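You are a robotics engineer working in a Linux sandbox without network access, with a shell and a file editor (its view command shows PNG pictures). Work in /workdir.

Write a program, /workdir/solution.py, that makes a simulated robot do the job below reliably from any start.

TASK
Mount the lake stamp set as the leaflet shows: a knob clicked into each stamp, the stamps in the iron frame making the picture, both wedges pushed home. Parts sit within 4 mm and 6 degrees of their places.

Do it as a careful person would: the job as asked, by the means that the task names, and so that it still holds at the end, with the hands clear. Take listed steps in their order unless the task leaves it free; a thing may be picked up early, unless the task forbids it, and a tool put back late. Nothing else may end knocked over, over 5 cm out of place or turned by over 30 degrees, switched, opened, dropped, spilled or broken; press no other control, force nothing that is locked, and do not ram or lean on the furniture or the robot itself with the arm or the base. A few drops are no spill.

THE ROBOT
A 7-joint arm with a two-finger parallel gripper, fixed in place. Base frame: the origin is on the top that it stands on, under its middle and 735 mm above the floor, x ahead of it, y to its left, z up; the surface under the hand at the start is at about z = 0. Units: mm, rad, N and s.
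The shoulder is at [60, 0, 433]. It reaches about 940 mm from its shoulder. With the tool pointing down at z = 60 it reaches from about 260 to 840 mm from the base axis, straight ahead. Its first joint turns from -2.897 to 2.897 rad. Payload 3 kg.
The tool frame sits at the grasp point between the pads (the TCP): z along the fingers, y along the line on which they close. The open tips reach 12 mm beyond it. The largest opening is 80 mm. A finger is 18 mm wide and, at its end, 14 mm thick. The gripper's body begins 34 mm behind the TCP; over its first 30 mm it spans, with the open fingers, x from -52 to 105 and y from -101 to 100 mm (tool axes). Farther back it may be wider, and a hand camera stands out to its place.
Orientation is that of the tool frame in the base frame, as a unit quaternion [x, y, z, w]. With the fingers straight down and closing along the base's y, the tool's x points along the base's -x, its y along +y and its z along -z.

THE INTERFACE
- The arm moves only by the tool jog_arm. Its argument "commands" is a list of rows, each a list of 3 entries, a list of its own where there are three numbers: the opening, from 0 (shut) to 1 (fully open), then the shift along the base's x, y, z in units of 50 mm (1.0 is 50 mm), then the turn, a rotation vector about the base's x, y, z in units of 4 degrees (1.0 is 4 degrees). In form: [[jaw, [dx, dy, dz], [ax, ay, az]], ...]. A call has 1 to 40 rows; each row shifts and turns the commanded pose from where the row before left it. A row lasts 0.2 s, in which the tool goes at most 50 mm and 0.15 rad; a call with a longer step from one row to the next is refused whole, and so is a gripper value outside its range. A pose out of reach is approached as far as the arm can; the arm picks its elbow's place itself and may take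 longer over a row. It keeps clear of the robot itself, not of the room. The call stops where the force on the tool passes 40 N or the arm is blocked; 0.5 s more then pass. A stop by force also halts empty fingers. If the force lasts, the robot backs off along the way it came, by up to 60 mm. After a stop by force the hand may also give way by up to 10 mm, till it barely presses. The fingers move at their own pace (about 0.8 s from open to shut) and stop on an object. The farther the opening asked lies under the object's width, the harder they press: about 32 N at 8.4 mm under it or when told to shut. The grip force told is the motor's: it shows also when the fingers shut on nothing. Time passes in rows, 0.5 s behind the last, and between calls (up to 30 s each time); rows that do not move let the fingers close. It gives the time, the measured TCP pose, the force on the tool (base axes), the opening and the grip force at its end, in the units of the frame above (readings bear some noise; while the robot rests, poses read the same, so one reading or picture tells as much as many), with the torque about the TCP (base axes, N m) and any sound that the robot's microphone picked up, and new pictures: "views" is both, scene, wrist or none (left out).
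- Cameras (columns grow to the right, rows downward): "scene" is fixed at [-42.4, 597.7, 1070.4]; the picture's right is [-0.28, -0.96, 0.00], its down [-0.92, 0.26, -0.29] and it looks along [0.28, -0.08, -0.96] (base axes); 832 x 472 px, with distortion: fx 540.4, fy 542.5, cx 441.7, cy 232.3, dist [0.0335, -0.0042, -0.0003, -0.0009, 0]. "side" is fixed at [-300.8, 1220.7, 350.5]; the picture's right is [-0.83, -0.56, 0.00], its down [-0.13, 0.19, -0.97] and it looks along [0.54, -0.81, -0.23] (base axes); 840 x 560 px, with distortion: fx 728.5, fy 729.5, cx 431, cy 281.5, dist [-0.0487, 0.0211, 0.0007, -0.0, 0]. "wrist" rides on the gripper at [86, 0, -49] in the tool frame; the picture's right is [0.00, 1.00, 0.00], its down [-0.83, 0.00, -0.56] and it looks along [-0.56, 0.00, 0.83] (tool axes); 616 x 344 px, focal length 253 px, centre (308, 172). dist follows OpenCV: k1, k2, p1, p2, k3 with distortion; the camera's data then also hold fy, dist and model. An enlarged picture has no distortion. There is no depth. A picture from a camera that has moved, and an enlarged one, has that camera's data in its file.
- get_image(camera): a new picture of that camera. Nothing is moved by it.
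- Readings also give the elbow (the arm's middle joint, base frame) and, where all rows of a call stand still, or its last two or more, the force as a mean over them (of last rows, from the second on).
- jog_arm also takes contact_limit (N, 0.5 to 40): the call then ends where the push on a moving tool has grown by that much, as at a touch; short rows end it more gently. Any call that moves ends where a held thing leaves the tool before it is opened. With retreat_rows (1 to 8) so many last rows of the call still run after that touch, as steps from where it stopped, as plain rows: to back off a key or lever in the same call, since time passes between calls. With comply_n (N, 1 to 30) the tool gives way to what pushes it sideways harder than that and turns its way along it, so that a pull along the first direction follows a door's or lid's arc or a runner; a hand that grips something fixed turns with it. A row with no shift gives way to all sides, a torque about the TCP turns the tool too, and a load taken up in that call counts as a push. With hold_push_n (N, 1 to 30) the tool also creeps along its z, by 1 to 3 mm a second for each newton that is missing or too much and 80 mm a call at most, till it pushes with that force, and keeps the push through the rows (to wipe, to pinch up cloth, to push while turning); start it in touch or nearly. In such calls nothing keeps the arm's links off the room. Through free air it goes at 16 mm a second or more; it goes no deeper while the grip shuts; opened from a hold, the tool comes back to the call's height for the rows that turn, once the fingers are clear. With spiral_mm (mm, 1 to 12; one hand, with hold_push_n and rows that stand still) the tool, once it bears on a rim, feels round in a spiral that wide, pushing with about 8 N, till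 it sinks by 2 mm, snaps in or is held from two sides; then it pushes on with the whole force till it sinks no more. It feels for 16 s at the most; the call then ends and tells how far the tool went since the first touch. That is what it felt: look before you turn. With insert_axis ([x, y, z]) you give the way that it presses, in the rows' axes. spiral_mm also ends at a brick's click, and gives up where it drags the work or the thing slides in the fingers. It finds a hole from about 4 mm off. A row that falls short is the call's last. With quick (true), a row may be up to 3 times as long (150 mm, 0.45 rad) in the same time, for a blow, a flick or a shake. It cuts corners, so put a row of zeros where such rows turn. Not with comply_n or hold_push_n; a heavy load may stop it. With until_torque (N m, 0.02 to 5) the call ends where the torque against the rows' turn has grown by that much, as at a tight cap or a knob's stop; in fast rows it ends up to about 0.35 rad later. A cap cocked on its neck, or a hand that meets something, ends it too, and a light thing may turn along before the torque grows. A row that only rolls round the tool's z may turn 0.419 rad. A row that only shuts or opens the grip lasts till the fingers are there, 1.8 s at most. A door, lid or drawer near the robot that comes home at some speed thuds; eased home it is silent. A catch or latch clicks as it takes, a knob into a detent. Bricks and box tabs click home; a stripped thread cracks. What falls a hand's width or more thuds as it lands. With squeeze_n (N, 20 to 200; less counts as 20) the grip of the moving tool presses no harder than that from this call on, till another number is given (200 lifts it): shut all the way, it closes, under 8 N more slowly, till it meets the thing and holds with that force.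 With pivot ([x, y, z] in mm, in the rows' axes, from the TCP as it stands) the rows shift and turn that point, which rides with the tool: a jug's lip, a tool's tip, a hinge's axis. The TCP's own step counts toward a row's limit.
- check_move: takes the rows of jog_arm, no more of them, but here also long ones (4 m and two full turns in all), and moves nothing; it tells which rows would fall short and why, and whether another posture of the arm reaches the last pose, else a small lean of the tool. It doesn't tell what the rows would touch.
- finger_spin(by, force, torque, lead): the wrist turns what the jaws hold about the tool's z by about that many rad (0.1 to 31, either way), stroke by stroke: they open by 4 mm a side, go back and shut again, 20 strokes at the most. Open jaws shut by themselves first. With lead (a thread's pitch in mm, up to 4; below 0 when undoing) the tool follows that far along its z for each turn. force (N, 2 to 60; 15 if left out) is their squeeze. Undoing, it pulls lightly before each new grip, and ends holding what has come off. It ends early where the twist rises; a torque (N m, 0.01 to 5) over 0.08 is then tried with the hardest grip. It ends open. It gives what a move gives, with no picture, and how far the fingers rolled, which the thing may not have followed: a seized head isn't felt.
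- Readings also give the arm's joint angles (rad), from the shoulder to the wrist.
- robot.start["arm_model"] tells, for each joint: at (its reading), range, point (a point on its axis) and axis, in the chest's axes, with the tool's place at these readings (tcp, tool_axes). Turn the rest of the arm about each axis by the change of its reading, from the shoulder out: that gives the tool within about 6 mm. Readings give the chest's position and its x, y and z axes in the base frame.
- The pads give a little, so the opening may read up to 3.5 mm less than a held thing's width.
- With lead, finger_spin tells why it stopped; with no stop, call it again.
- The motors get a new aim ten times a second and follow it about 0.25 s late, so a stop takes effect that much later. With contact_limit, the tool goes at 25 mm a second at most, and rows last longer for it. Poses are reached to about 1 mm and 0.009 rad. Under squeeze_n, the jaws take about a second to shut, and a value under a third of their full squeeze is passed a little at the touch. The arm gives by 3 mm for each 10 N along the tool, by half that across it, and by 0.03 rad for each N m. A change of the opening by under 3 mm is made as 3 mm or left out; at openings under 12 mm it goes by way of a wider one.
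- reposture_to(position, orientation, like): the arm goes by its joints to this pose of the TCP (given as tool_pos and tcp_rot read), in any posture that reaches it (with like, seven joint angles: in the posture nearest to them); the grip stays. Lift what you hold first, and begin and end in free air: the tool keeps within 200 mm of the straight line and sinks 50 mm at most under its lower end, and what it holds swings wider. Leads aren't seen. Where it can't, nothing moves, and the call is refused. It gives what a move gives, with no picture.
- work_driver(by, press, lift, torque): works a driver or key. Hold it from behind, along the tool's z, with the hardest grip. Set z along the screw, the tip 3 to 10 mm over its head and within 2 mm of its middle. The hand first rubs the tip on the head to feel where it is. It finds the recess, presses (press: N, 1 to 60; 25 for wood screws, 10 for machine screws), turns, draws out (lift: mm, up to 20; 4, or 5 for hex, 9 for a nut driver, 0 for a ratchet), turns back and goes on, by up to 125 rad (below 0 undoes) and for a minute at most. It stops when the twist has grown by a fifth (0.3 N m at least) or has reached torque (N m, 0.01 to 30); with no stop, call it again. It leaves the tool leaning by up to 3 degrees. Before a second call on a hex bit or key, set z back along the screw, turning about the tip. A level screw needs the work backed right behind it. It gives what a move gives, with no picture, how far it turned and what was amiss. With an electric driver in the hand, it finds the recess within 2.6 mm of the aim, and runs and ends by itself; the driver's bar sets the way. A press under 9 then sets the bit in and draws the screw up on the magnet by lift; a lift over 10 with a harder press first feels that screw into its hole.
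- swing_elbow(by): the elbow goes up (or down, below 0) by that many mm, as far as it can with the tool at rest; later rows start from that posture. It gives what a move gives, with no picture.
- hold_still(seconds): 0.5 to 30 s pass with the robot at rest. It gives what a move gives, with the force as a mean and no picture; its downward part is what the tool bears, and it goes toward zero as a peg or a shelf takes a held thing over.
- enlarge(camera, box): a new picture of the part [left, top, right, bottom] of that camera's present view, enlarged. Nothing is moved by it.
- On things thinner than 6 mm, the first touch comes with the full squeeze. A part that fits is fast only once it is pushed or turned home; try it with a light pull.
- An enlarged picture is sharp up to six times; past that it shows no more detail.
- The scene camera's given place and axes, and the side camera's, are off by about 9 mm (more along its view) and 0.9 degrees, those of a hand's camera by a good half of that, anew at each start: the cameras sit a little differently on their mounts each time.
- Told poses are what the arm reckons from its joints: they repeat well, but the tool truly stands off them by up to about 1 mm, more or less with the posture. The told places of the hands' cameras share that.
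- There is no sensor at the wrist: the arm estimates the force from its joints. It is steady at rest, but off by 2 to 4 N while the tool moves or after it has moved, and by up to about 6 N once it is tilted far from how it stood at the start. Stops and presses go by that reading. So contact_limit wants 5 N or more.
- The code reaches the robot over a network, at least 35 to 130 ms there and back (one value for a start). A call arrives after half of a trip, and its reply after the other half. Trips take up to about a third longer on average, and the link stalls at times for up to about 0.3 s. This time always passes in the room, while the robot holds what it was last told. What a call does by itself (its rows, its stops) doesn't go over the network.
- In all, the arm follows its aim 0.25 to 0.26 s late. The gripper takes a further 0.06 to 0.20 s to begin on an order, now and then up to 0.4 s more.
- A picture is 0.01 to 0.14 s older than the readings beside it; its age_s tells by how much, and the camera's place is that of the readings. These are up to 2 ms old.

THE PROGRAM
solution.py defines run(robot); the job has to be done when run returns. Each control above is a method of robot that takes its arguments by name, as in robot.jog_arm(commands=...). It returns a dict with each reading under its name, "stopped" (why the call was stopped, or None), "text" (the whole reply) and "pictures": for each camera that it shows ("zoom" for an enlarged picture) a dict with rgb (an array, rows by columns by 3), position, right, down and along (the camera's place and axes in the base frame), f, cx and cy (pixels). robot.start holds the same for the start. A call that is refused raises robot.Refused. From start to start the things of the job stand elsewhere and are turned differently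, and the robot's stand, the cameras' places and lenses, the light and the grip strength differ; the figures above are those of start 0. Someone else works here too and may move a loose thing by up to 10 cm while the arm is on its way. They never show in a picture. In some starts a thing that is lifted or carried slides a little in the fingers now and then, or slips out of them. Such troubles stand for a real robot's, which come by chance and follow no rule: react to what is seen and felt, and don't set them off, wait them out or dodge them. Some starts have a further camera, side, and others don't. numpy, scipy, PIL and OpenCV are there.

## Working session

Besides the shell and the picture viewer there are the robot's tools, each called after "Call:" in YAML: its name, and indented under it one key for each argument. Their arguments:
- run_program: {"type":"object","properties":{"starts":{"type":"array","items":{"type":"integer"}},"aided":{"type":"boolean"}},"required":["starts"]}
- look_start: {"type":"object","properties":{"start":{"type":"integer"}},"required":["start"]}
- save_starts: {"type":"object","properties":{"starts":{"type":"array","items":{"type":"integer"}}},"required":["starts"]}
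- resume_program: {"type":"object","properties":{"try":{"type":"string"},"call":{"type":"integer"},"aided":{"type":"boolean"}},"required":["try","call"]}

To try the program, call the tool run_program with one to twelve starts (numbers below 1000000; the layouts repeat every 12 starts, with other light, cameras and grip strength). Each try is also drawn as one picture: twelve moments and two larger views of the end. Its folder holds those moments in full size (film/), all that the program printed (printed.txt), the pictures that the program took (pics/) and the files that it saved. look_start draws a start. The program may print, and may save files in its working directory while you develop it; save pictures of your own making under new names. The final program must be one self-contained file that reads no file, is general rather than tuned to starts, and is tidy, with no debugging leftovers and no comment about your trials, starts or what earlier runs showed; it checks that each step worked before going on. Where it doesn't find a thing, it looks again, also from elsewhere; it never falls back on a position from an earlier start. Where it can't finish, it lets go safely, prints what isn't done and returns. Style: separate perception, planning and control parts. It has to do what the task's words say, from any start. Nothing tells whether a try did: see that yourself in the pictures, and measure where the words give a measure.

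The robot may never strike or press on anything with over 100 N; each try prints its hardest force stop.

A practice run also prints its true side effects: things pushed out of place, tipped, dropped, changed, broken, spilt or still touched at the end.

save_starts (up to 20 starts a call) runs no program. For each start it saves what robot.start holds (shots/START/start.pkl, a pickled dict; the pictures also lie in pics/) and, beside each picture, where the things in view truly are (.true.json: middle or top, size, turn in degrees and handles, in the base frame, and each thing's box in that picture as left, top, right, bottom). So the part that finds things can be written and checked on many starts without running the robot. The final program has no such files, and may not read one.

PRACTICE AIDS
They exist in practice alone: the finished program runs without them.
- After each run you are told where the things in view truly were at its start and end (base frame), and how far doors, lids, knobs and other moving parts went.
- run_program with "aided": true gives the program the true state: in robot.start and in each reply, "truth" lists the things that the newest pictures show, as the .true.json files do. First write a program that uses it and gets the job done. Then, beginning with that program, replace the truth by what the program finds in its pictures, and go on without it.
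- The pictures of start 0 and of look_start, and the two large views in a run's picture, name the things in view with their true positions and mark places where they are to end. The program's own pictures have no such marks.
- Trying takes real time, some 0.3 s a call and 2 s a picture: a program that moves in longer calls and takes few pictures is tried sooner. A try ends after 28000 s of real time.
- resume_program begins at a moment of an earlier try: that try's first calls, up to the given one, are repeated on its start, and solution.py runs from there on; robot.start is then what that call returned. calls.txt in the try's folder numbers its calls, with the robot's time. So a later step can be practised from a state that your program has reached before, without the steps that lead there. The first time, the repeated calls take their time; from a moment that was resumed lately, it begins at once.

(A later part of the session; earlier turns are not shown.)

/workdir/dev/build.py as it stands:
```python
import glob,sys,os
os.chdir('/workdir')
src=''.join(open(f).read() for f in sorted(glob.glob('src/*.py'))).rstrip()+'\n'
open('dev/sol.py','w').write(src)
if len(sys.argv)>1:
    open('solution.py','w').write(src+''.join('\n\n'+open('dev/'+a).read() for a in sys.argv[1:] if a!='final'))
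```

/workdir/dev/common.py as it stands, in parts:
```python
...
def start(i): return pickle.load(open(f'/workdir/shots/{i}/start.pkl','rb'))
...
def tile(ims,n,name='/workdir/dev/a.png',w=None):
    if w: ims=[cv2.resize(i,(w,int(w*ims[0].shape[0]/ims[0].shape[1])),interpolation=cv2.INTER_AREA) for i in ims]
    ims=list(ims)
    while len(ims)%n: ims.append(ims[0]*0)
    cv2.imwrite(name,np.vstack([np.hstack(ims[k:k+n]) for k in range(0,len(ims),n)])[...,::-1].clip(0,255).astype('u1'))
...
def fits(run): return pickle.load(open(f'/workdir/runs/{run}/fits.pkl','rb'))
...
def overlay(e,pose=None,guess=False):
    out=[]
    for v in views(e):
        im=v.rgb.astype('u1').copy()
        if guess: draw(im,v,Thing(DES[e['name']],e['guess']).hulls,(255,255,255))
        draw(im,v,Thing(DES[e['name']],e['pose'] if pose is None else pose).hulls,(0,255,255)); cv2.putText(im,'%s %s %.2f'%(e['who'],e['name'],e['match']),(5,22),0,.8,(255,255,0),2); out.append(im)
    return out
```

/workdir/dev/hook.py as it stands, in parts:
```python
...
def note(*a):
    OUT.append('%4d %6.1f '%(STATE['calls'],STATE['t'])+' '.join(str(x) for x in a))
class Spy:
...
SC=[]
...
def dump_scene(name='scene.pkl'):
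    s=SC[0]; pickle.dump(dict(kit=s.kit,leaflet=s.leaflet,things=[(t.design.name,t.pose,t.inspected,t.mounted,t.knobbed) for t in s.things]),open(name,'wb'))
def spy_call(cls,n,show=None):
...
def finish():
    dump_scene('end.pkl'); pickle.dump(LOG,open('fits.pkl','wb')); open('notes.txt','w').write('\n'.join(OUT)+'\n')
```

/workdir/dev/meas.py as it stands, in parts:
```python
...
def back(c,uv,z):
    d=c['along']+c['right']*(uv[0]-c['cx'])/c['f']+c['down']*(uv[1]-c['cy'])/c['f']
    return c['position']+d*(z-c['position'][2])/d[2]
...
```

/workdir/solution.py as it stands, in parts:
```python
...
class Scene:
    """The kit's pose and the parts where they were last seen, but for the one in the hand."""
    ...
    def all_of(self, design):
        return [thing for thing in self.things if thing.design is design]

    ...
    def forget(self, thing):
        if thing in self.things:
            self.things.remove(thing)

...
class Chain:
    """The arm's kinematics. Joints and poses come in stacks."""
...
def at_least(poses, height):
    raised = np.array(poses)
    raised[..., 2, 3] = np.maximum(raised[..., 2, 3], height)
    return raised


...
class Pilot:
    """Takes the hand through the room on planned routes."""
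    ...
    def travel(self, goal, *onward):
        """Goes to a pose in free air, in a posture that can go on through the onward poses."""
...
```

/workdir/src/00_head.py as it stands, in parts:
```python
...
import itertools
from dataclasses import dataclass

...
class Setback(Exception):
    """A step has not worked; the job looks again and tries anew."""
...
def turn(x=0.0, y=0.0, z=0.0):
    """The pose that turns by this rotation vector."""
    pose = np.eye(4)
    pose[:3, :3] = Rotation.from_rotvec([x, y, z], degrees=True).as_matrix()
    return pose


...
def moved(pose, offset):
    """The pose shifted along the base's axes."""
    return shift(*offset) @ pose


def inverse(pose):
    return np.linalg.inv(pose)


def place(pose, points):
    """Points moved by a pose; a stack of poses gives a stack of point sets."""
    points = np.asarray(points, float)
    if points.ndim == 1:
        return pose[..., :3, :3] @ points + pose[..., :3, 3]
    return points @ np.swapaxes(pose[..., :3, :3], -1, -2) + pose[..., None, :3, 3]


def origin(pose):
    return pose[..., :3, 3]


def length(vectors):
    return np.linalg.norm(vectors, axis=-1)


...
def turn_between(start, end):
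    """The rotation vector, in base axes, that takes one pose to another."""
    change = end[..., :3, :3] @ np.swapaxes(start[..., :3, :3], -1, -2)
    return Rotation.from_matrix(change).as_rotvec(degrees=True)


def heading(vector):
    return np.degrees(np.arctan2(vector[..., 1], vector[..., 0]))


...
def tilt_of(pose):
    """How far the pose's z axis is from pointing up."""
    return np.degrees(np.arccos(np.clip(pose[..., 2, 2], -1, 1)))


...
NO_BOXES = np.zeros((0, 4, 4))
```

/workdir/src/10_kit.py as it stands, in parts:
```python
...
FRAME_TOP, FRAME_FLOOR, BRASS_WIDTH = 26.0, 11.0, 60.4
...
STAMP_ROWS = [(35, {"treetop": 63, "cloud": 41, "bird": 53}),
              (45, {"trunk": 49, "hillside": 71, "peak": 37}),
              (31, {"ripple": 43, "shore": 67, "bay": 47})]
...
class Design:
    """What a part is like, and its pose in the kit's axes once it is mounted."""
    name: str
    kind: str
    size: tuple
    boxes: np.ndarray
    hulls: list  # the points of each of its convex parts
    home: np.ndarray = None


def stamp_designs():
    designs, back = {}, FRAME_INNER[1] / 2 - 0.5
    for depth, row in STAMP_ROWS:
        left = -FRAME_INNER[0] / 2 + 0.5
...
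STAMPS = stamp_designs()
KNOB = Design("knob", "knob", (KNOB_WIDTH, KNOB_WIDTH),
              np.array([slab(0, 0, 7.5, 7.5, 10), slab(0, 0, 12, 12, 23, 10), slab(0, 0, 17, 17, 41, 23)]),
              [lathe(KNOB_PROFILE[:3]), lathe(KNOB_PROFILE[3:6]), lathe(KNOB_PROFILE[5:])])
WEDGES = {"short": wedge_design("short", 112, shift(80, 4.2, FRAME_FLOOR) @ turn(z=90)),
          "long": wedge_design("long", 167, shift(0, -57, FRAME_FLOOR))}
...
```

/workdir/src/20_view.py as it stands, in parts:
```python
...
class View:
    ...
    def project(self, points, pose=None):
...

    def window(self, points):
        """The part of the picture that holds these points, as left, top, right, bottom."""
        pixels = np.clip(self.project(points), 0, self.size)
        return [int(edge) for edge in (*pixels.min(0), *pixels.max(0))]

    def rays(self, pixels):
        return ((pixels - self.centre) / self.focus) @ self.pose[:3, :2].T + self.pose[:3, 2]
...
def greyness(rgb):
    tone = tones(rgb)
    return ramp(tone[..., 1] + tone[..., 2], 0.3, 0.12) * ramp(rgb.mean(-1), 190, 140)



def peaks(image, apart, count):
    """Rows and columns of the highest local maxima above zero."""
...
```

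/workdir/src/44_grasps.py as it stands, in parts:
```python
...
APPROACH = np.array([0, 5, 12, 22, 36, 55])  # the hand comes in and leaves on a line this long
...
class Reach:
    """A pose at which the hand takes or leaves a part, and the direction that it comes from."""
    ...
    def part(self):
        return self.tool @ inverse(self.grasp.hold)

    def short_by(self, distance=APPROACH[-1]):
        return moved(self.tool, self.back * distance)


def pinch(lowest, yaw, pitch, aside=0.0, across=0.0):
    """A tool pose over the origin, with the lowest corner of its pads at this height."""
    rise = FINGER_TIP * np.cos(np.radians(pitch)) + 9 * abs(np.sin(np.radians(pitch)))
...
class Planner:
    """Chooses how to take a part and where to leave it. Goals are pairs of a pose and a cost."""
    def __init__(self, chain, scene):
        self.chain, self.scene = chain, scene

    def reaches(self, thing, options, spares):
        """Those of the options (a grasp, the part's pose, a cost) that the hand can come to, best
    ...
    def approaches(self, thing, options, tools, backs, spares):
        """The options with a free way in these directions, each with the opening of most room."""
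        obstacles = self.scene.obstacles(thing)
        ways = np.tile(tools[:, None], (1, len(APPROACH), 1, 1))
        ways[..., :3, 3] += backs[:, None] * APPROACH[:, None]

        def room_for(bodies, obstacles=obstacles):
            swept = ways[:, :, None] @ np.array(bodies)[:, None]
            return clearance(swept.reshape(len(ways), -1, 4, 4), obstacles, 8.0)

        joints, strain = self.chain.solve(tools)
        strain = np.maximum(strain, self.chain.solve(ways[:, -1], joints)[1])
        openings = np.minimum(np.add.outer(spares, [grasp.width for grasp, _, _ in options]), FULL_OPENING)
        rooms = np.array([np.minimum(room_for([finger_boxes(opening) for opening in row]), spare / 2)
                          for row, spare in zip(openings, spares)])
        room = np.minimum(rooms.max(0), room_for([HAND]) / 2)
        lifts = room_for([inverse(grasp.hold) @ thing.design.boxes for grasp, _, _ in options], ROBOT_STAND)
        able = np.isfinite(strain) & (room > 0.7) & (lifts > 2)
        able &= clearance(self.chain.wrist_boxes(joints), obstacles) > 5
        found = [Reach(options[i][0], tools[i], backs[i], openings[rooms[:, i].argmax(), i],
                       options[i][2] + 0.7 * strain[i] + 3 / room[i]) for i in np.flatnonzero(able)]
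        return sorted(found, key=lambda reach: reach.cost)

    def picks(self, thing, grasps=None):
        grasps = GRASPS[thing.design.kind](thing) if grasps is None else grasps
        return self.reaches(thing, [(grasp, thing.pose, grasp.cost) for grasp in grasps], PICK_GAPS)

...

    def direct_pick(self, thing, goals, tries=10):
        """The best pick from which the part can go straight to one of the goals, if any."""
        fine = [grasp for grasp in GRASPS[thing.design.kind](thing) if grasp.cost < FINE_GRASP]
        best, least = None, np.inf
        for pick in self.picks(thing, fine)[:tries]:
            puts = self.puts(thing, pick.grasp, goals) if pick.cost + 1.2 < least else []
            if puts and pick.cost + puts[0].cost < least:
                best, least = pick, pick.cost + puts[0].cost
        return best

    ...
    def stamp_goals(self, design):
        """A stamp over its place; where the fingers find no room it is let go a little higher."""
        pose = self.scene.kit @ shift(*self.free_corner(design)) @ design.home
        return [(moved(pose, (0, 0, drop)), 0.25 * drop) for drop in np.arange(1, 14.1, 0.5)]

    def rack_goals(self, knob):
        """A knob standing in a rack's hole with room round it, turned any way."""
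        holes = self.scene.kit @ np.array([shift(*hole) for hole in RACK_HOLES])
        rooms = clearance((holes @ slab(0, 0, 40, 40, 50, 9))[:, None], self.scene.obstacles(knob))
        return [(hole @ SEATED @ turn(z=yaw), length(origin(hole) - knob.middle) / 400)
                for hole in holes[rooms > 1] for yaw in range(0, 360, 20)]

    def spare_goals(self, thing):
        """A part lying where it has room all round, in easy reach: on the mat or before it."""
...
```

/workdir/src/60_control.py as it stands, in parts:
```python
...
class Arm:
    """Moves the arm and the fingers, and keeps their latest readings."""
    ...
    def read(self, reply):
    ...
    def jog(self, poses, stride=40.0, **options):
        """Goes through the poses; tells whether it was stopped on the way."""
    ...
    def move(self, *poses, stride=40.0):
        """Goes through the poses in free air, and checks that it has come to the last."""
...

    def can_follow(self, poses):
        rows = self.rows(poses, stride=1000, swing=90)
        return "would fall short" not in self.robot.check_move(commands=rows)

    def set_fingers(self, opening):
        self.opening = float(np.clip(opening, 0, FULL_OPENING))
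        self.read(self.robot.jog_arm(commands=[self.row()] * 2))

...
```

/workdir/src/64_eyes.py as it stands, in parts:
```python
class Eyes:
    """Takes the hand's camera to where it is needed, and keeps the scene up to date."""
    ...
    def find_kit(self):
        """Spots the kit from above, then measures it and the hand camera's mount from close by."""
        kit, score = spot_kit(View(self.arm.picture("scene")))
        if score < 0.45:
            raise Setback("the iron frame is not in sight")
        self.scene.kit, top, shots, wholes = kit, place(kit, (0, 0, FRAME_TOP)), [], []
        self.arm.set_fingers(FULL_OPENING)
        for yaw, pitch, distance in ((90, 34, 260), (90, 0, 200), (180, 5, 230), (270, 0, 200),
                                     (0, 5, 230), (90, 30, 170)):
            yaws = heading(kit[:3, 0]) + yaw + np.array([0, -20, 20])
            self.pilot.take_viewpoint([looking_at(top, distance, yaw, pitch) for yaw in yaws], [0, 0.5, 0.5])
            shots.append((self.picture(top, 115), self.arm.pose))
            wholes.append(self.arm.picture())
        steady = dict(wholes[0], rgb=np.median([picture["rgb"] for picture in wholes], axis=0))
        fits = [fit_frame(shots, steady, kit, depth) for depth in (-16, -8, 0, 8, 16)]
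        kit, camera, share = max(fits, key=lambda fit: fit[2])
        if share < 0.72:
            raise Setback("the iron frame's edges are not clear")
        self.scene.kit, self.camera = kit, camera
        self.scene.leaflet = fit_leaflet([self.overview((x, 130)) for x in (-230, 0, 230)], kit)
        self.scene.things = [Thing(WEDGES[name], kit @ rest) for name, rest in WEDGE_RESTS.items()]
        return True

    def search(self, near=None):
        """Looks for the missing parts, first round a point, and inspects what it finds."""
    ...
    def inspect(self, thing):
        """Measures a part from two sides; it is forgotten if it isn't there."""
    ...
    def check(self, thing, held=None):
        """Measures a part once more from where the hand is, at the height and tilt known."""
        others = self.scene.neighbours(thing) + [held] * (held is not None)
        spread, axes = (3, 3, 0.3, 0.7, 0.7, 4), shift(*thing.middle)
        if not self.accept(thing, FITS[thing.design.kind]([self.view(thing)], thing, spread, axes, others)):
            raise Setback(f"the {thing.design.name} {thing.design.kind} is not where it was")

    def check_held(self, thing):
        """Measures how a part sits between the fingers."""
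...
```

View /workdir/start0/pics/000_scene.png

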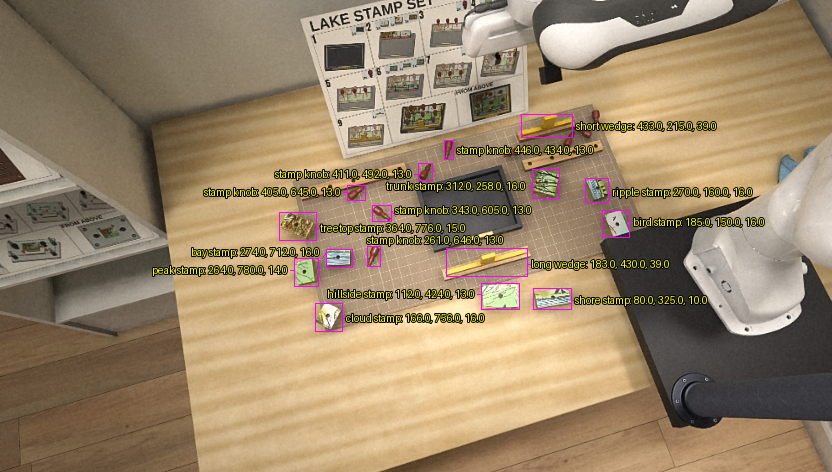

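```bash
cd /workdir && cat dev/e3.py dev/e4.py | head -90; ls runs
```

```text
def run(robot):
    a=A(robot)
    a.go([300,500,220],DOWN)
    C=np.array([261,646,13.4]); ps=[]
    for yaw in (30,100):
        look(a,C,yaw,5,220,26); ps.append(a.log[-1])
    C,ax=kfit(ps,C)
    pit=45; yaw=np.degrees(np.arctan2(-ax[1],-ax[0]))
    R=Rz(yaw)@DOWN@Ry(pit)
    H=C-12.5*ax
    tcp=H+[0,0,7.0]-ax*[1,1,0]*2.0
    G=R.T@(H-tcp); gax=R.T@ax
    a.go(tcp+[0,0,120],R,jaw=0.4)
    a.go(tcp+[0,0,20],R); print(a.last['joint angles'])
    a.go(tcp,R,contact_limit=8,step=10)
    zoom_at(a,'side',H,45); zoom_at(a,'wrist',H,25)
    a.go(a.cp,a.cR,jaw=0.0,still=4)
    zoom_at(a,'side',H,45); zoom_at(a,'wrist',H,25)
    a.go(tcp+[0,0,100],R)
    zoom_at(a,'wrist',a.p+a.R@G,25)
    R2=Rz(90)@DOWN@Ry(pit-81)@Rx(0); R2=Rz(-20)@DOWN@Ry(pit-81)
    hole=np.array([364.7,275.8,18])
    t2=hole+[0,0,33]-R2@G
    a.go([300,430,150],DOWN)
    a.go(t2+[0,0,80],R2); print(a.last['joint angles'])
    a.go(t2+[0,0,4],R2); a.go(t2+[0,0,4],R2)
    zoom_at(a,'side',hole+[0,0,20],45); zoom_at(a,'wrist',hole+[0,0,10],25)
    a.go(t2+[0,0,-9],R2,contact_limit=6,step=3)
    zoom_at(a,'side',hole+[0,0,20],45); zoom_at(a,'wrist',hole+[0,0,10],25)
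    a.go(a.cp,a.cR,jaw=0.4,still=2)
    a.go(t2+[0,0,60],R2)
    R3=DOWN
    top=hole+[0,0,31]
    a.go(top+[0,0,30],R3)
    zoom_at(a,'side',hole+[0,0,20],45); zoom_at(a,'wrist',hole+[0,0,10],25)
    a.go(top+[0,0,-4],R3,step=10,contact_limit=8)
    a.go(a.cp,a.cR,jaw=0.0,still=4)
    a.go(top+[0,0,40],R3)
    S=np.array([311.8,258.6,26])
    a.go(S+[0,0,41],R3);a.go(S+[0,0,41],R3)
    zoom_at(a,'side',S+[0,0,20],45); zoom_at(a,'wrist',S+[0,0,10],25)
    for z in (33,30,28,26,24,22,20,18):
        r=a.go(S+[0,0,z],R3,step=2,still=2)
        
        if abs(r['ft_force'][2])>28: break
    zoom_at(a,'side',S+[0,0,20],45); zoom_at(a,'wrist',S+[0,0,10],25)
    a.go(S+[0,0,45],R3)
    zoom_at(a,'side',S+[0,0,20],45); zoom_at(a,'wrist',S+[0,0,10],25)
    a.go(S+[0,0,27],R3,step=5)
    a.go(a.cp,a.cR,jaw=0.4,still=2)
    a.go(S+[0,0,120],R3)
    a.save()
def run(robot):
    a=A(robot)
    a.go([300,430,120],DOWN)
    def raw(rows,**k):
        a.last=robot.jog_arm(commands=rows,**k); print(a.p,Rot.from_matrix(a.R@DOWN.T).as_rotvec(degrees=True),a.last['ft_force'],a.last['t'])
    Z=[0,0,0]
    print('pure z')
    for i in range(10): raw([[1,[0,0,-.06],Z]])
    print('zero')
    for i in range(3): raw([[1,Z,Z]])
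    print('tiny')
    for i in range(8): raw([[1,[.004,0,0],Z]])
    print('multi')
    for i in range(8): raw([[1,[0,0,.02*(-1)**i],Z]]*10)
    print('contact')
    for i in range(8): raw([[1,[0,0,.06*(-1)**i],Z]]*3,contact_limit=6)
    print('still after')
    for i in range(6): raw([[1,[0,0,.1*(-1)**i],Z]]+[[1,Z,Z]]*5)
    r=robot.reposture_to(position=[300,430,200],orientation=[0,1,0,0],like=[0.3,0.3,0.7,2.4,-0.3,0.5,1.0]); print(r['text'])
    r=robot.reposture_to(position=[300,430,200],orientation=[0,1,0,0],like=[1.3,0.3,-0.3,2.4,0.2,0.5,1.0]); print(r['text'][:300])
    r=robot.reposture_to(position=[500,0,200],orientation=[0,1,0,0],like=[0,0.1,0,2.4,0.,0.5,0]); print(r['text'][:300])
002_start1
003_start0
004_start0
005_start0
006_start0
007_start0
008_start0
010_start0
010_start6
011_start13
011_start14
011_start15
011_start16
011_start17
011_start19
011_start20
011_start21
011_start22
011_start23
012_start0
012_start13
012_start14
012_start15
012_start16
012_start17
012_start19
012_start20
012_start21
012_start22
012_start23
012_start6
```

```bash
cd /workdir && python3 - <<'E'
import re
def sub(f,a,b,n=1):
    s=open(f).read(); assert a in s,(f,a); open(f,'w').write(s.replace(a,b,n))
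sub('src/20_view.py','''    def window(self, points):
        """The part of the picture that holds these points, as left, top, right, bottom."""
        pixels = np.clip(self.project(points), 0, self.size)
        return [int(edge) for edge in (*pixels.min(0), *pixels.max(0))]

''','')
sub('src/20_view.py','190, 140)\n\n\n\n','190, 140)\n\n\n')
sub('src/00_head.py','from dataclasses import dataclass','from dataclasses import dataclass, replace')
sub('src/44_grasps.py','''        return moved(self.tool, self.back * distance)
''','''        return moved(self.tool, self.back * distance)

    def for_part_at(self, pose):
        return replace(self, tool=pose @ self.grasp.hold)
''')
sub('src/44_grasps.py','''        self.chain, self.scene = chain, scene
''','''        self.chain, self.scene = chain, scene
        self.failures = []  # poses of the tool that have not worked, and are shunned
''')
sub('src/44_grasps.py','''        found = [Reach(options[i][0], tools[i], backs[i], openings[rooms[:, i].argmax(), i],
                       options[i][2] + 0.7 * strain[i] + 3 / room[i]) for i in np.flatnonzero(able)]
''','''        for failure in self.failures:
            strain = strain + 6 * np.exp(-distance(tools, failure) / 25)
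        found = [Reach(options[i][0], tools[i], backs[i], openings[rooms[:, i].argmax(), i],
                       options[i][2] + 0.7 * strain[i] + 3 / room[i]) for i in np.flatnonzero(able)]
''')
sub('src/00_head.py','''def heading(vector):''','''def distance(first, second):
    """How far apart two poses are; a degree counts as a mm."""
    return length(origin(first) - origin(second)) + length(turn_between(first, second))


def heading(vector):''')
sub('src/44_grasps.py','''    def rack_goals(self, knob):''','''    def knob_goals(self, stamp):
        return [(stamp.knob.pose @ turn(z=yaw), 0.0) for yaw in range(0, 360, 15)]

    def wedge_goals(self, design):
        return [(self.scene.kit @ design.home @ turn(z=yaw), 0.0) for yaw in (0, 180)]

    def rack_goals(self, knob):''')
sub('src/60_control.py','''    def can_follow(self, poses):''','''    def feel(self, *poses, limit=8.0):
        """Goes through the poses till it touches something; tells how far short it has stayed."""
        self.jog(poses, 8.0, contact_limit=limit)
        return length(origin(self.pose) - origin(poses[-1]))

    def press(self, most=30.0):
        """Pushes down step by step up to a force or a click, and eases off; tells if it clicked."""
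        clicked = False
        for _ in range(12):
            stopped = self.jog([moved(self.aim, (0, 0, -1.5))])
            clicked = "snap" in self.heard or "click" in self.heard
            if clicked or stopped or self.force[2] > most:
                break
        self.jog([self.pose])
        return clicked

    def can_follow(self, poses):''')
E
cat > src/66_hand.py <<'E'


class Hand:
    """Takes parts, carries them and leaves them, and checks each step by touch."""

    def __init__(self, arm, pilot, eyes, planner):
        self.arm, self.pilot, self.eyes, self.planner = arm, pilot, eyes, planner
        self.scene, self.held, self.grasp = planner.scene, None, None

    def hold(self, thing=None, grasp=None):
        self.held, self.grasp = thing, grasp
        self.pilot.load = NO_BOXES if thing is None else inverse(grasp.hold) @ thing.design.boxes

    def go_before(self, reach):
        try:
            self.pilot.travel(reach.short_by(), reach.tool)
        except Setback:
            self.planner.failures.append(reach.tool)
            raise

    def give_up(self, reach, reason):
        self.planner.failures.append(reach.tool)
        self.arm.move(reach.short_by(), stride=15)
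        raise Setback(reason)

    def grip(self, thing, pick):
        """Looks at a part once more, comes down on it and shuts the fingers."""
        self.arm.set_fingers(pick.opening)
        self.go_before(pick)
        self.eyes.check(thing)
        pick, thing.inspected = pick.for_part_at(thing.pose), False
        if self.arm.feel(pick.short_by(40), pick.tool) > 2.5:
            self.give_up(pick, f"the fingers have met something at the {thing.design.title}")
        self.arm.set_fingers(0)
        if not -4.5 < self.arm.width - pick.grasp.width < 2:
            self.arm.set_fingers(pick.opening)
            self.give_up(pick, f"the fingers have missed the {thing.design.title}")
        self.scene.forget(thing)
        self.hold(thing, replace(pick.grasp, hold=inverse(thing.pose) @ pick.tool))
        return pick

    def take(self, thing, pick):
        self.arm.move(self.grip(thing, pick).short_by(), stride=15)

    def best_put(self, goals, near=None):
        puts = self.planner.puts(self.held, self.grasp, goals)
        if not puts:
            raise Setback(f"the {self.held.design.title} cannot be put there as it is held")
        return puts[0] if near is None else min(puts, key=lambda put: put.cost + distance(put.tool, near) / 10)

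    def bring(self, goals):
        """Carries the part to before the best of the goals, and sees there how it is held."""
        put = self.best_put(goals)
        for _ in range(3):
            self.go_before(put)
            self.held.pose = self.arm.pose @ inverse(self.grasp.hold)
            self.eyes.check_held(self.held)
            self.hold(self.held, replace(self.grasp, hold=inverse(self.held.pose) @ self.arm.pose))
            put = self.best_put(goals, near=put.tool)
            if distance(put.short_by(), self.arm.pose) < 12:
                return put
        raise Setback(f"the {self.held.design.title} keeps sliding in the fingers")

    def leave(self, put, pose):
        """Opens the fingers, notes the part at this pose and draws back."""
        thing = self.held
        self.arm.set_fingers(put.opening)
        thing.pose = pose
        self.scene.things.append(thing)
        self.hold()
        self.arm.aim = self.arm.pose
        self.arm.move(moved(self.arm.pose, put.back * APPROACH[-1]), stride=15)

    def lay_down(self, goals):
        """Lowers the part till it touches, and lets go."""
        put = self.best_put(goals)
        self.go_before(put)
        if self.arm.feel(put.short_by(-1.0), limit=6) > 12:
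            self.give_up(put, f"something lies where the {self.held.design.title} was to go")
        self.leave(put, put.part)

    def stand_knob(self, goals):
        put = self.bring(goals)
        if self.arm.feel(put.short_by(20), put.short_by(1.0), limit=7) > 4:
            self.give_up(put, "the knob has missed the rack's hole")
        self.leave(put, put.part)

    def set_stamp(self, goals):
        """Lowers a stamp into the frame clear of its neighbours, slides it to them and lets go."""
        put, stamp = self.bring(goals), self.held
        aside = self.scene.kit[:3, :3] @ (2, -2, 0)
        if self.arm.feel(moved(put.short_by(40), aside), moved(put.tool, aside)) > 2.5:
            self.give_up(put, f"the {stamp.design.title} has met something in the frame")
        self.arm.move(put.tool)
        floor = place(self.scene.kit, origin(stamp.design.home))[2]
        self.leave(put, moved(put.part, (0, 0, floor - put.part[2, 3])))

    def click_knob(self, stamp):
        """Pushes a knob into a stamp till it clicks, and sets the stamp right by it."""
        put = self.bring(self.planner.knob_goals(stamp))
        self.eyes.check(stamp, self.held)
        put = self.best_put(self.planner.knob_goals(stamp), near=put.tool)
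        if self.arm.feel(put.short_by(20), put.tool, limit=7) > 6:
            self.give_up(put, f"the knob has missed the hole of the {stamp.design.title}")
        if not ("snap" in self.arm.heard or self.arm.press()):
            self.give_up(put, f"the knob has not clicked into the {stamp.design.title}")
        knob, stamp.knobbed = self.held, True
        self.leave(put, put.part)
        self.scene.forget(knob)

    def set_wedge(self, goals):
        """Lowers a wedge over the frame's wall, moves it in to the stamps and pushes it home."""
        put, wedge = self.bring(goals), self.held
        outward = put.part[:3, 1] * np.sign(put.part[:3, 1] @ (origin(put.part) - origin(self.scene.kit)))
        rim = FRAME_TOP - FRAME_FLOOR + 2
        if self.arm.feel(moved(put.short_by(40), 2 * outward), moved(put.short_by(rim), 2 * outward)) > 2:
            self.give_up(put, f"the {wedge.design.title} has met something over the frame")
        self.arm.move(put.short_by(rim))
        if self.arm.feel(put.tool, limit=15) > 8:
            self.give_up(put, f"the {wedge.design.title} has not gone into its gap")
        self.arm.press()
        self.leave(put, self.arm.pose @ inverse(self.grasp.hold))
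E
cat > src/80_job.py <<'E'


# ======================================================================================
# The job
# ======================================================================================

class Job:
    """The leaflet's steps, each tried again after a setback."""

    TRIES = 8

    def __init__(self, robot):
        chain, self.scene, self.arm = Chain(robot.start), Scene(), Arm(robot)
        self.pilot, self.planner = Pilot(self.arm, chain, self.scene), Planner(chain, self.scene)
        self.eyes = Eyes(self.arm, self.pilot, self.scene)
        self.hand = Hand(self.arm, self.pilot, self.eyes, self.planner)

    def steps(self):
        steps = [("finding the kit", self.eyes.find_kit)]
        for _, row in STAMP_ROWS:
            steps += [(f"{name} stamp", functools.partial(self.set_stamp, STAMPS[name])) for name in row]
            steps += [(f"{name} knob", functools.partial(self.fit_knob, STAMPS[name])) for name in row]
        return steps + [(wedge.title, functools.partial(self.set_wedge, wedge)) for wedge in WEDGES.values()]

    def run(self):
        steps = self.steps()
        while steps and self.pursue(*steps[0]):
            steps.pop(0)
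        self.pursue("clearing the hand", self.withdraw)
        print("Not done: " + ", ".join(name for name, _ in steps) if steps else "The stamp set is mounted.")

    def pursue(self, name, step):
        for attempt in range(self.TRIES):
            try:
                if attempt:
                    self.free_hand()
                step()
                return True
            except Setback as setback:
                print(f"{name}: {setback}")
        return False

    def free_hand(self):
        """Lays down what the hand still holds."""
        if self.hand.held is not None:
            self.arm.set_fingers(0)
            if self.arm.width < 4:
                self.hand.hold()
            else:
                self.hand.lay_down(self.planner.spare_goals(self.hand.held))

    def withdraw(self):
        self.free_hand()
        self.arm.move(at_least(self.arm.pose, 200))

    def parts(self, design):
        """The parts of a design, with all that is known brought up to date."""
        self.eyes.search(near=origin(self.arm.pose))
        if not self.scene.all_of(design):
            raise Setback(f"no {design.title} is in sight")
        return self.scene.all_of(design)

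    def relay(self, thing):
        """Lays a part where it has room all round."""
        goals = self.planner.spare_goals(thing)
        for pick in self.planner.picks(thing)[:10]:
            if self.planner.puts(thing, pick.grasp, goals):
                self.hand.take(thing, pick)
                self.hand.lay_down(goals)
                return self.eyes.inspect(thing)
        raise Setback(f"the hand cannot get at the {thing.design.title}")

    def fetch(self, thing, goals):
        """Takes a part so that it can go to one of the goals."""
        for _ in range(3):
            if pick := self.planner.direct_pick(thing, goals):
                return self.hand.take(thing, pick)
            self.relay(thing)
            if not thing.inspected:
                break
        raise Setback(f"no good grasp of the {thing.design.title} is found")

    def in_place(self, thing, slack):
        offset, twist = self.scene.offset(thing)
        return length(offset[:2]) < slack and abs(offset[2]) < 1.5 and length(twist) < 1.3 * slack

    def set_stamp(self, design):
        stamp, = self.parts(design)
        if not self.in_place(stamp, 3.5):
            goals = self.planner.stamp_goals(design)
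            self.fetch(stamp, goals)
            self.hand.set_stamp(goals)
            self.eyes.inspect(stamp)
        if not (stamp.inspected and self.in_place(stamp, 3.5)):
            raise Setback("it does not lie in its place")
        stamp.mounted = True

    def fit_knob(self, design):
        stamp, = self.parts(design)
        knob = min(self.parts(KNOB), key=self.planner.effort)
        if tilt_of(knob.pose) > 20:
            self.fetch(knob, self.planner.rack_goals(knob))
            self.hand.stand_knob(self.planner.rack_goals(knob))
        self.fetch(knob, self.planner.knob_goals(stamp))
        self.hand.click_knob(stamp)

    def set_wedge(self, design):
        wedge, = self.parts(design)
        goals = self.planner.wedge_goals(design)
        self.fetch(wedge, goals)
        self.hand.set_wedge(goals)
        self.eyes.inspect(wedge)
        wedge.mounted = True


def run(robot):
    Job(robot).run()
E
python3 - <<'E'
def sub(f,a,b,n=1):
    s=open(f).read(); assert a in s,(f,a); open(f,'w').write(s.replace(a,b,n))
import os; os.chdir('/workdir')
sub('src/10_kit.py','''    home: np.ndarray = None
''','''    home: np.ndarray = None

    @property
    def title(self):
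        return self.kind if self.name == self.kind else f"{self.name} {self.kind}"
''')
sub('src/64_eyes.py','{thing.design.name} {thing.design.kind}','{thing.design.title}')
sub('src/64_eyes.py','''WEDGE_RESTS.items()]
        return True
''','''WEDGE_RESTS.items()]
''')
sub('src/44_grasps.py','''    def direct_pick(self''','''    def effort(self, thing):
        """How hard a part is to get at."""
        return min([pick.cost for pick in self.picks(thing)], default=np.inf)

    def direct_pick(self''')
E
cat > dev/j.py <<'E'
for _c,_n in ((Hand,'grip'),(Hand,'lay_down'),(Hand,'stand_knob'),(Hand,'set_stamp'),(Hand,'click_knob'),(Hand,'set_wedge'),(Job,'relay'),(Job,'free_hand'),(Eyes,'overview'),(Pilot,'change_posture'),(Arm,'raise_elbow')): spy_call(_c,_n)
spy_call(Arm,'feel',lambda s,r:'%.1f f %s w %.1f'%(r,s.force,s.width))
spy_call(Arm,'press',lambda s,r:'%s z %.1f f %s'%(r,s.pose[2,3]-SC[0].kit[2,3],s.force))
_p=Job.pursue
def _pursue(s,name,step):
    note('=====',name); r=_p(s,name,step)
    if name=='treetop stamp': dump_scene()
    return r
Job.pursue=_pursue
_print=print
def print(*a): note('PRINT',*a); _print(STATE['calls'],*a)
def run(robot):
    try: Job(Spy(robot)).run()
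    finally:
        s=SC[0]
        for t in s.things:
            if t.mounted: note('final',t.design.name,*s.offset(t))
        finish()
E
python3 dev/build.py hook.py j.py && python3 -c "import ast;ast.parse(open('solution.py').read())"; grep -n "distance" src/*.py | grep -v outline_distance | head -30
```

```text
src/00_head.py:80:def distance(first, second):
src/00_head.py:113:    """The least distance that parts two boxes, pair by pair; 0 or less where they meet."""
src/00_head.py:123:    """How near each body (a row of boxes) comes to the obstacles, up to an ample distance."""
src/24_outlines.py:32:        near = np.abs(distance) < reach * self.scale
src/24_outlines.py:48:        return 0.5 - 0.5 * np.tanh(distance / (softness + 0.6 / self.scale))
src/42_routes.py:33:    """Whether a body keeps its distance along a route, or at least as much as at its ends."""
src/42_routes.py:53:def looking_at(target, distance, yaw, pitch):
src/42_routes.py:56:    return moved(tool, target - place(tool @ CAMERA, (0, 0, distance)))
src/44_grasps.py:33:    def short_by(self, distance=APPROACH[-1]):
src/44_grasps.py:34:        return moved(self.tool, self.back * distance)
src/44_grasps.py:132:            strain = strain + 6 * np.exp(-distance(tools, failure) / 25)
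src/64_eyes.py:30:    def aim(self, points, distance, obstacles, earlier=()):
src/64_eyes.py:34:        poses = np.array([looking_at(target, distance + more, kit_yaw + yaw, pitch)
src/64_eyes.py:57:        for yaw, pitch, distance in ((90, 34, 260), (90, 0, 200), (180, 5, 230), (270, 0, 200),
src/64_eyes.py:60:            self.pilot.take_viewpoint([looking_at(top, distance, yaw, pitch) for yaw in yaws], [0, 0.5, 0.5])
src/66_hand.py:49:        return puts[0] if near is None else min(puts, key=lambda put: put.cost + distance(put.tool, near) / 10)
src/66_hand.py:60:            if distance(put.short_by(), self.arm.pose) < 12:
```

```bash
cd /workdir && sed -i 's/^def distance(first/def separation(first/' src/00_head.py && sed -i 's/-distance(tools/-separation(tools/' src/44_grasps.py && sed -i 's/ distance(put/ separation(put/' src/66_hand.py && python3 dev/build.py hook.py j.py
```

```text
(no output)
```

Call:
run_program:
  starts: [6]
  aided: true

```text
start 6: the program ran to its end; ended at 1120 s after 664 calls; force stops 0; side effects: none; picture: runs/013_start6/film.png
truly, at the start (base frame, mm): treetop stamp middle [743.0, 341.0, 16.0], turned -134.0 degrees; cloud stamp middle [586.0, 356.0, 16.0], turned -64.0 degrees; bird stamp middle [237.0, -25.0, 16.0], turned 135.0 degrees; trunk stamp middle [413.0, -35.0, 16.0], turned 45.0 degrees; hillside stamp middle [349.0, 233.0, 10.0], turned -62.0 degrees; peak stamp middle [778.0, 286.0, 16.0], turned 125.0 degrees; ripple stamp middle [304.0, -78.0, 16.0], turned 135.0 degrees; shore stamp middle [296.0, 57.0, 16.0], turned 172.0 degrees; bay stamp middle [660.0, 184.0, 16.0], turned 151.0 degrees; short wedge middle [458.0, -154.0, 39.0], turned -135.0 degrees; long wedge middle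 [433.0, 175.0, 39.0], turned -135.0 degrees; stamp knob middle [644.0, 265.0, 13.0], turned 151.0 degrees; stamp knob middle [728.0, 232.0, 13.0], turned -141.0 degrees; stamp knob middle [628.0, 60.0, 13.0], turned 164.0 degrees; stamp knob middle [520.0, -56.0, 13.0], turned -5.0 degrees; stamp knob middle [606.0, -19.0, 13.0], turned -66.0 degrees
truly, at the end (base frame, mm): treetop stamp middle [589.0, 94.0, 21.0], turned -135.0 degrees; cloud stamp middle [550.0, 58.0, 21.0], turned -135.0 degrees; bird stamp middle [516.0, 23.0, 21.0], turned -135.0 degrees; trunk stamp middle [413.0, -35.0, 16.0], turned 45.0 degrees; hillside stamp middle [349.0, 233.0, 10.0], turned -62.0 degrees; peak stamp middle [778.0, 285.0, 16.0], turned 125.0 degrees; ripple stamp middle [304.0, -78.0, 16.0], turned 135.0 degrees; shore stamp middle [297.0, 57.0, 16.0], turned 172.0 degrees; bay stamp middle [660.0, 184.0, 16.0], turned 151.0 degrees; short wedge middle [458.0, -154.0, 39.0], turned -135.0 degrees; long wedge middle [434.0, 175.0, 39.0], turned -135.0 degrees; stamp knob middle [522.0, 343.0, 10.0], turned -140.0 degrees; stamp knob middle [555.0, 331.0, 14.0], turned 57.0 degrees; stamp knob middle [628.0, 60.0, 13.0], turned 164.0 degrees; stamp knob middle [520.0, -56.0, 13.0], turned -5.0 degrees; stamp knob middle [606.0, -19.0, 13.0], turned -66.0 degrees
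219 cloud stamp: the arm has stopped 1 mm short
316 treetop knob: the knob has missed the hole of the treetop stamp
319 treetop knob: the arm has stopped 57 mm short
449 treetop knob: the knob has not clicked into the treetop stamp
483 treetop knob: the knob has missed the rack's hole
521 treetop knob: the knob has not clicked into the treetop stamp
592 treetop knob: the knob has missed the rack's hole
618 treetop knob: the knob has missed the hole of the treetop stamp
657 treetop knob: the knob has not clicked into the treetop stamp
664 Not done: treetop knob, cloud knob, bird knob, trunk stamp, hillside stamp, peak stamp, trunk knob, hillside knob, peak knob, ripple stamp, shore stamp, bay stamp, ripple knob, shore knob, bay knob, short wedge, long wedge
```

```bash
cd /workdir && awk '/treetop stamp/{f=1} f' runs/013_start6/notes.txt | grep -v "fit inspect" | cut -c1-190 | head -150
```

```text
  39   48.2 ===== treetop stamp
  39   48.2 overview  
  43   50.4 overview  
  47   56.0 overview  
  51   61.6 overview  
  55   67.5 overview  
  59   72.4 overview  
  63   81.2 overview  
 191  302.0 grip treetop cost 0.8 open 77.0 tilt 0
 196  312.9   fit check treetop m0.96 at [-336.1  -21.9   15.2] tilt 0.2 moved [-0.2  0.2  0. ] 0.1 err [-0.9 -0.2  0.1] #20
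 196  312.9 feel  
 197  316.0    feel -> 0.6 f [-0.8 -1.5  1. ] w 77.0
 199  319.4 set_stamp 
 202  322.8   fit check_held treetop m0.57 at [-52.6  44.3  81.4] tilt 0.2 moved [ 0.6 -0.6 -0.1] 0.2 err [-0.2 -0.   0.3] #21
 202  322.8 feel  
 203  326.0    feel -> 0.6 f [ 1.1 -1.3  0.6] w 62.7
 212  338.8 ===== cloud stamp
 212  338.8 grip cloud cost 0.8 open 49.0 tilt 0
 216  343.3   fit check cloud m0.96 at [-235.9 -143.2   15.5] tilt 0.3 moved [ 0.3  0.1 -0. ] 0.1 err [-0.5  0.1  0.4] #23
 216  343.3 feel  
 217  346.3    feel -> 0.4 f [ 1.5 -1.5 -0.5] w 48.6
 219  348.9   ! jog_arm stopped in row 5: the held thing left the tool; the commanded pose is now the measured one heard None f [0.8, -1.3, -0.8] w 0.0
 219  348.9 PRINT cloud stamp: the arm has stopped 1 mm short
 219  348.9 free_hand
 220  349.8 overview  
 230  364.7 grip cloud cost 0.8 open 49.0 tilt 1
 234  374.1   fit check cloud m0.91 at [-224.9 -142.2   14.9] tilt 0.7 moved [-0.2 -0.2  0. ] 0.4 err [-0.5 -0.4 -0.2] #25
 234  374.1 feel  
 235  377.2    feel -> 0.4 f [ 1.2 -2.1 -0.1] w 48.8
 237  380.6 set_stamp 
 240  383.7   fit check_held cloud m0.80 at [ 0.7 42.5 79.2] tilt 0.4 moved [ 0.2  0.2 -2.2] 0.3 err [-0.2 -0.4  0.1] #26
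 240  383.7 feel  
 241  386.8    feel -> 1.0 f [ 0.1 -1.2 -0.4] w 33.9
 250  398.9 ===== bird stamp
 250  398.9 relay bird
 250  398.9 grip bird cost 6.4 open 49.0 tilt 24
 254  403.7   fit check bird m0.93 at [ 280. -119.   15.] tilt 0.3 moved [0.1 0.  0. ] 0.1 err [-0.1  0.1 -0.1] #28
 254  403.7 feel  
 255  406.7    feel -> 0.5 f [ 0.9 -1.   0.8] w 48.8
 257  409.4 lay_down 
 259  414.2 feel 
 260  417.2    feel -> 0.7 f [ 0.6 -1.6  1. ] w 34.5
 268  426.1 grip bird cost 0.8 open 49.0 tilt 3
 272  435.4   fit check bird m0.84 at [-174.8 -120.6   14.8] tilt 2.6 moved [ 0.2  0.4 -0. ] 0.3 err [ 0.2  1.  -0.3] #30
 272  435.4 feel  
 273  438.4    feel -> 0.6 f [ 0.9 -0.9  0. ] w 49.5
 275  441.3 set_stamp 
 278  444.2   fit check_held bird m0.77 at [49.2 43.3 81.7] tilt 1.4 moved [-0.5 -0.4  0.5] 1.0 err [ 0.   0.8 -0.4] #31
 278  444.2 feel  
 279  447.3    feel -> 0.6 f [ 0.  -2.  -0.3] w 34.3
 288  459.6 ===== treetop knob
 288  459.6 grip knob cost 2.0 open 30.8 tilt 15
 293  474.1   fit check knob m0.86 at [-213.1  -37.8   11.9] tilt 80.5 moved [ 0.1 -0.1 -0.4] 1.0 err [-0.3  0.4 -0.2] #33
 293  474.1 feel  
 294  477.1    feel -> 1.2 f [-0.5 -1.6  1.2] w 31.2
 296  480.1 stand_knob 
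 299  487.7   fit check_held knob m0.91 at [305.3  59.8  83.6] tilt 0.5 moved [-0.1 -0.4  0.2] 0.8 err [ 0.   0.5 -0.5] #34
 299  487.7 feel  
 300  490.8    feel -> 0.6 f [0.5 0.2 1. ] w 15.4
 302  493.5 grip knob cost 1.1 open 31.0 tilt 0
 307  504.8   fit check knob m0.85 at [305.4  61.   28.2] tilt 0.2 moved [ 0.4 -1.  -0.3] 2.8 err [-0.1 -0.4  0.1] #35
 307  504.8 feel  
 308  507.9    feel -> 0.7 f [-0.2 -2.4  0.4] w 31.5
 310  510.8 click_knob treetop
 313  514.5   fit check_held knob m0.87 at [-50.6  40.4  91.7] tilt 1.6 moved [-2.6  0.4 -3.9] 1.5 err [-2.3  0.3 -3.4] #36
 314  514.5   fit check treetop m0.96 at [-52.8  43.2  20.6] tilt 0.3 moved [0.6 0.1 0. ] 0.2 err [ 0.2 -0.1  0.5] #37
 314  514.5 feel  
 315  517.5   ! jog_arm stopped in row 8: the force on the tool changed by as much as was asked; the commanded pose now lies on the row's line, as far along as the tool got heard None f [0.4
 315  517.5    feel -> 6.5 f [ 0.4 -0.9  1. ] w 15.6
 316  519.1   SETBACK in click_knob the knob has missed the hole of the treetop stamp
 316  519.1 PRINT treetop knob: the knob has missed the hole of the treetop stamp
 316  519.1 free_hand
 317  520.0 lay_down 
 319  525.1   ! jog_arm stopped in row 22: the held thing left the tool; the commanded pose is now the measured one heard None f [0.8, -1.3, -1.3] w 0.0
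 319  525.1   SETBACK in lay_down the arm has stopped 57 mm short
 319  525.1   SETBACK in free_hand the arm has stopped 57 mm short
 319  525.1 PRINT treetop knob: the arm has stopped 57 mm short
 319  525.1 free_hand
 320  526.0 overview  
 324  530.5 overview  
 328  535.3 overview  
 332  540.5 overview  
 336  546.3 overview  
 340  552.0 overview  
 344  561.1 overview  
 348  567.8 overview  
 352  574.2 overview  
 356  579.8 overview  
 360  585.5 overview  
 364  591.0 overview  
 368  598.1 overview  
 369  600.3 raise_elbow
 370  601.3 change_posture 
 371  602.7 raise_elbow
 372  603.7 change_posture 
 373  604.7 raise_elbow
 374  605.7 change_posture 
 375  606.7   SETBACK in overview the camera cannot be brought there
 375  606.7 overview  
 379  610.8 overview  
 389  634.1 overview  
 390  637.4 raise_elbow
 391  638.4 change_posture 
 392  640.5 raise_elbow
 393  641.7 change_posture 
 394  642.7 raise_elbow
 395  644.0 change_posture 
 396  645.1   SETBACK in overview the camera cannot be brought there
 396  645.1 overview  
 401  657.3 overview  
 405  666.9 overview  
 406  669.0 raise_elbow
 407  670.5 change_posture 
 408  672.0 raise_elbow
 409  673.2 change_posture 
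 410  674.2 raise_elbow
 411  675.4 change_posture 
 412  676.4   SETBACK in overview the camera cannot be brought there
 412  676.4 overview  
 423  704.8 grip knob cost 0.8 open 31.0 tilt 2
 427  715.4   fit check knob m0.82 at [-137.6  -39.6   25.1] tilt 1.5 moved [-0.6  0.6 -0.5] 1.8 err [-0.1  0.4 -1.1] #40
 427  715.4 feel  
 428  718.5    feel -> 0.6 f [ 0.3 -0.5 -0.2] w 30.8
 430  721.4 click_knob treetop
 433  726.6   fit check_held knob m0.83 at [-56.2  47.7  91.4] tilt 0.4 moved [ 5.2 -0.7 -5. ] 1.2 err [ 5.8 -1.  -5.7] #41
 434  726.6   fit check treetop m0.97 at [-53.6  42.2  20.6] tilt 0.3 moved [-0.1  1.3 -0. ] 0.4 err [-0.9  0.2  0.5] #42
 434  726.6 feel  
 435  729.7   ! jog_arm stopped in row 8: the force on the tool changed by as much as was asked; the commanded pose now lies on the row's line, as far along as the tool got heard None f [0.2
 435  729.7    feel -> 4.2 f [ 0.2 -1.   0.9] w 15.6
 435  729.7 press
 448  742.2    press -> False z 63.1 f [-0.3 -0.9  0.7]
 449  743.7   SETBACK in click_knob the knob has not clicked into the treetop stamp
 449  743.7 PRINT treetop knob: the knob has not clicked into the treetop stamp
 449  743.7 free_hand
 450  744.7 lay_down 
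 452  749.9 feel 
 453  752.9    feel -> 0.4 f [ 0.2 -1.2  0.2] w 15.6
 461  766.4 overview  
 471  780.6 grip knob cost 2.0 open 30.9 tilt 15
 475  788.8   fit check knob m0.74 at [-249.    43.9   12.1] tilt 82.2 moved [-0.2  0.5 -0.6] 1.7 err [-1.2  0.8 -0. ] #45
 475  788.8 feel  
 476  791.9    feel -> 0.4 f [-0.1 -0.2  1.1] w 31.0
 478  794.8 stand_knob 
 481  798.6   fit check_held knob m0.92 at [-215.4  123.5   83.9] tilt 1.3 moved [-0.5  0.6  0.5] 1.5 err [ 0.1 -0.4 -0.2] #46
 481  798.6 feel  
 482  801.6   ! jog_arm stopped in row 9: the force on the tool changed by as much as was asked; the commanded pose now lies on the row's line, as far along as the tool got heard None f [0.2
 482  801.6    feel -> 6.2 f [ 0.2 -2.8  0.1] w 15.4
 483  803.1   SETBACK in stand_knob the knob has missed the rack's hole
 483  803.1 PRINT treetop knob: the knob has missed the rack's hole
 483  803.1 free_hand
```

```bash
cd /workdir/dev && cat > t.py <<'E'
from common import *
F=fits(sys.argv[1]); ims=[]
for i in sys.argv[2:]: ims+=overlay(F[int(i)],guess=True)
tile(ims,2,w=616)
E
python3 t.py 013_start6 21 26 34 36 37 41; ls ../runs/013_start6/pics | sed -n '1,400p' | awk 'NR%40==0'; grep -n "" ../runs/013_start6/calls.txt | sed -n '318,326p' | cut -c1-150
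```

```text
050_wrist.png
128_zoom.png
197_zoom.png
301_zoom.png
401_wrist.png
522_zoom.png
653_zoom.png
318:318 520.3 s check_move
319:319 525.1 s jog_arm
320:320 526.0 s jog_arm
321:321 527.8 s jog_arm
322:322 527.9 s check_move
323:323 530.5 s jog_arm
324:324 530.6 s get_image
325:325 532.8 s jog_arm
326:326 532.9 s check_move
```

View /workdir/dev/a.png

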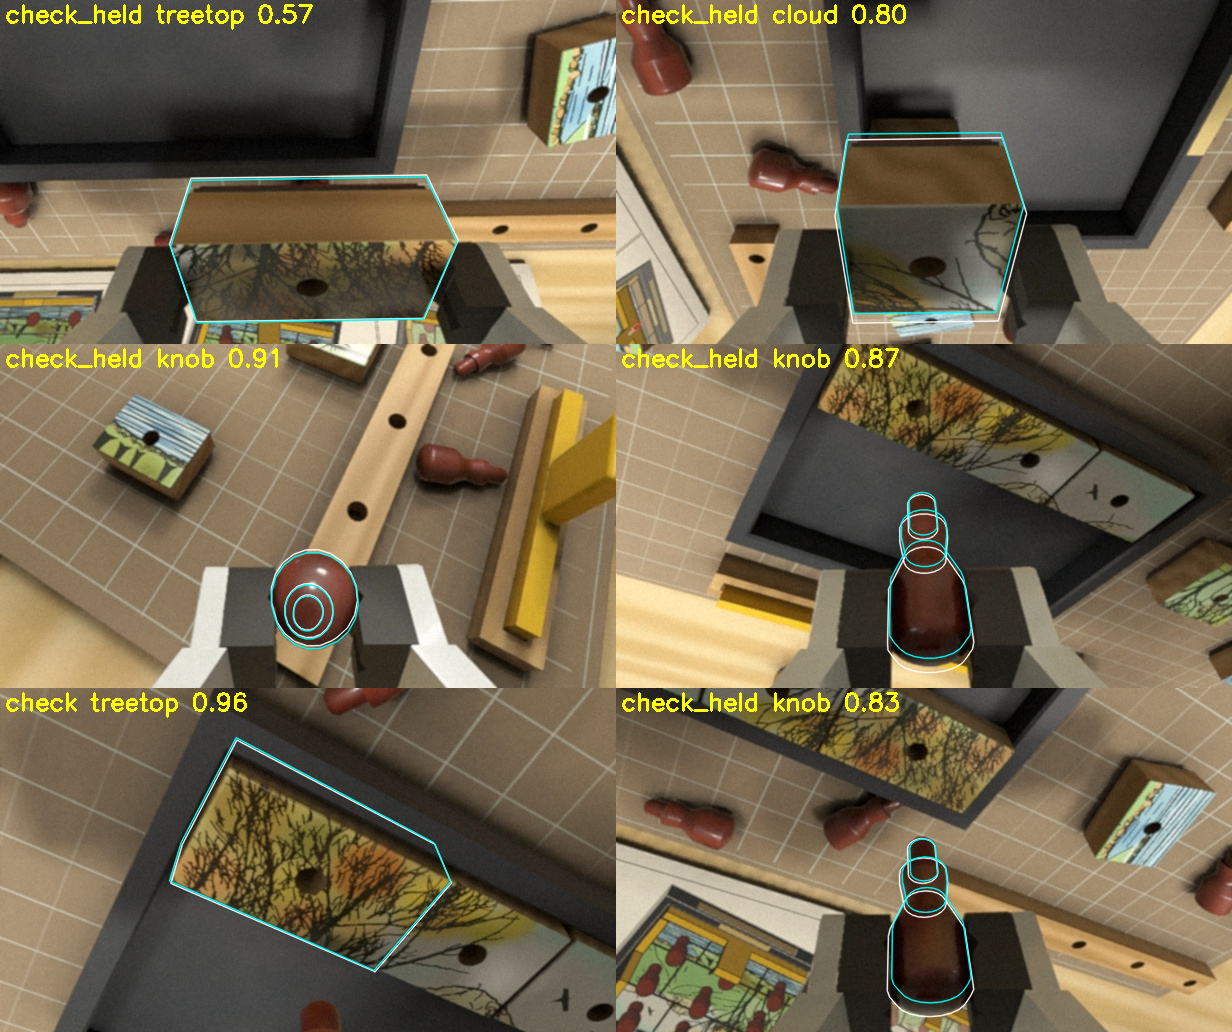

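```bash
cd /workdir && cat > dev/e5.py <<'E'
def run(robot):
    Z=[0,0,0]
    def j(rows,**k):
        r=robot.jog_arm(commands=rows,**k); print(r['t'],r['tool_pos'],r['ft_force'],r['gripper_width'],r.get('heard'),r['stopped'],[l for l in r['text'].split('\n') if l.split(':')[0] not in r][:3]); return r
    print(robot.start['tool_pos'])
    j([[0,[0,0,.1],Z]]); j([[0,[0.03,0.03,0],Z]])
    j([[0,Z,Z]]*5,hold_push_n=15,spiral_mm=4,insert_axis=[0,0,-1])
    j([[0,Z,Z]]*2)
    j([[0,Z,Z]]*5,hold_push_n=28,insert_axis=[0,0,-1],spiral_mm=1)
    j([[0,Z,Z]]*2)
    j([[0.4,Z,Z]]*2)
    r=j([[0.4,[0,0,.3],Z]]*4,views='wrist')
    print([t for t in r['truth'] if 'knob' in t['name']][:1])
E
cp dev/e5.py solution.py
```

```text
(no output)
```

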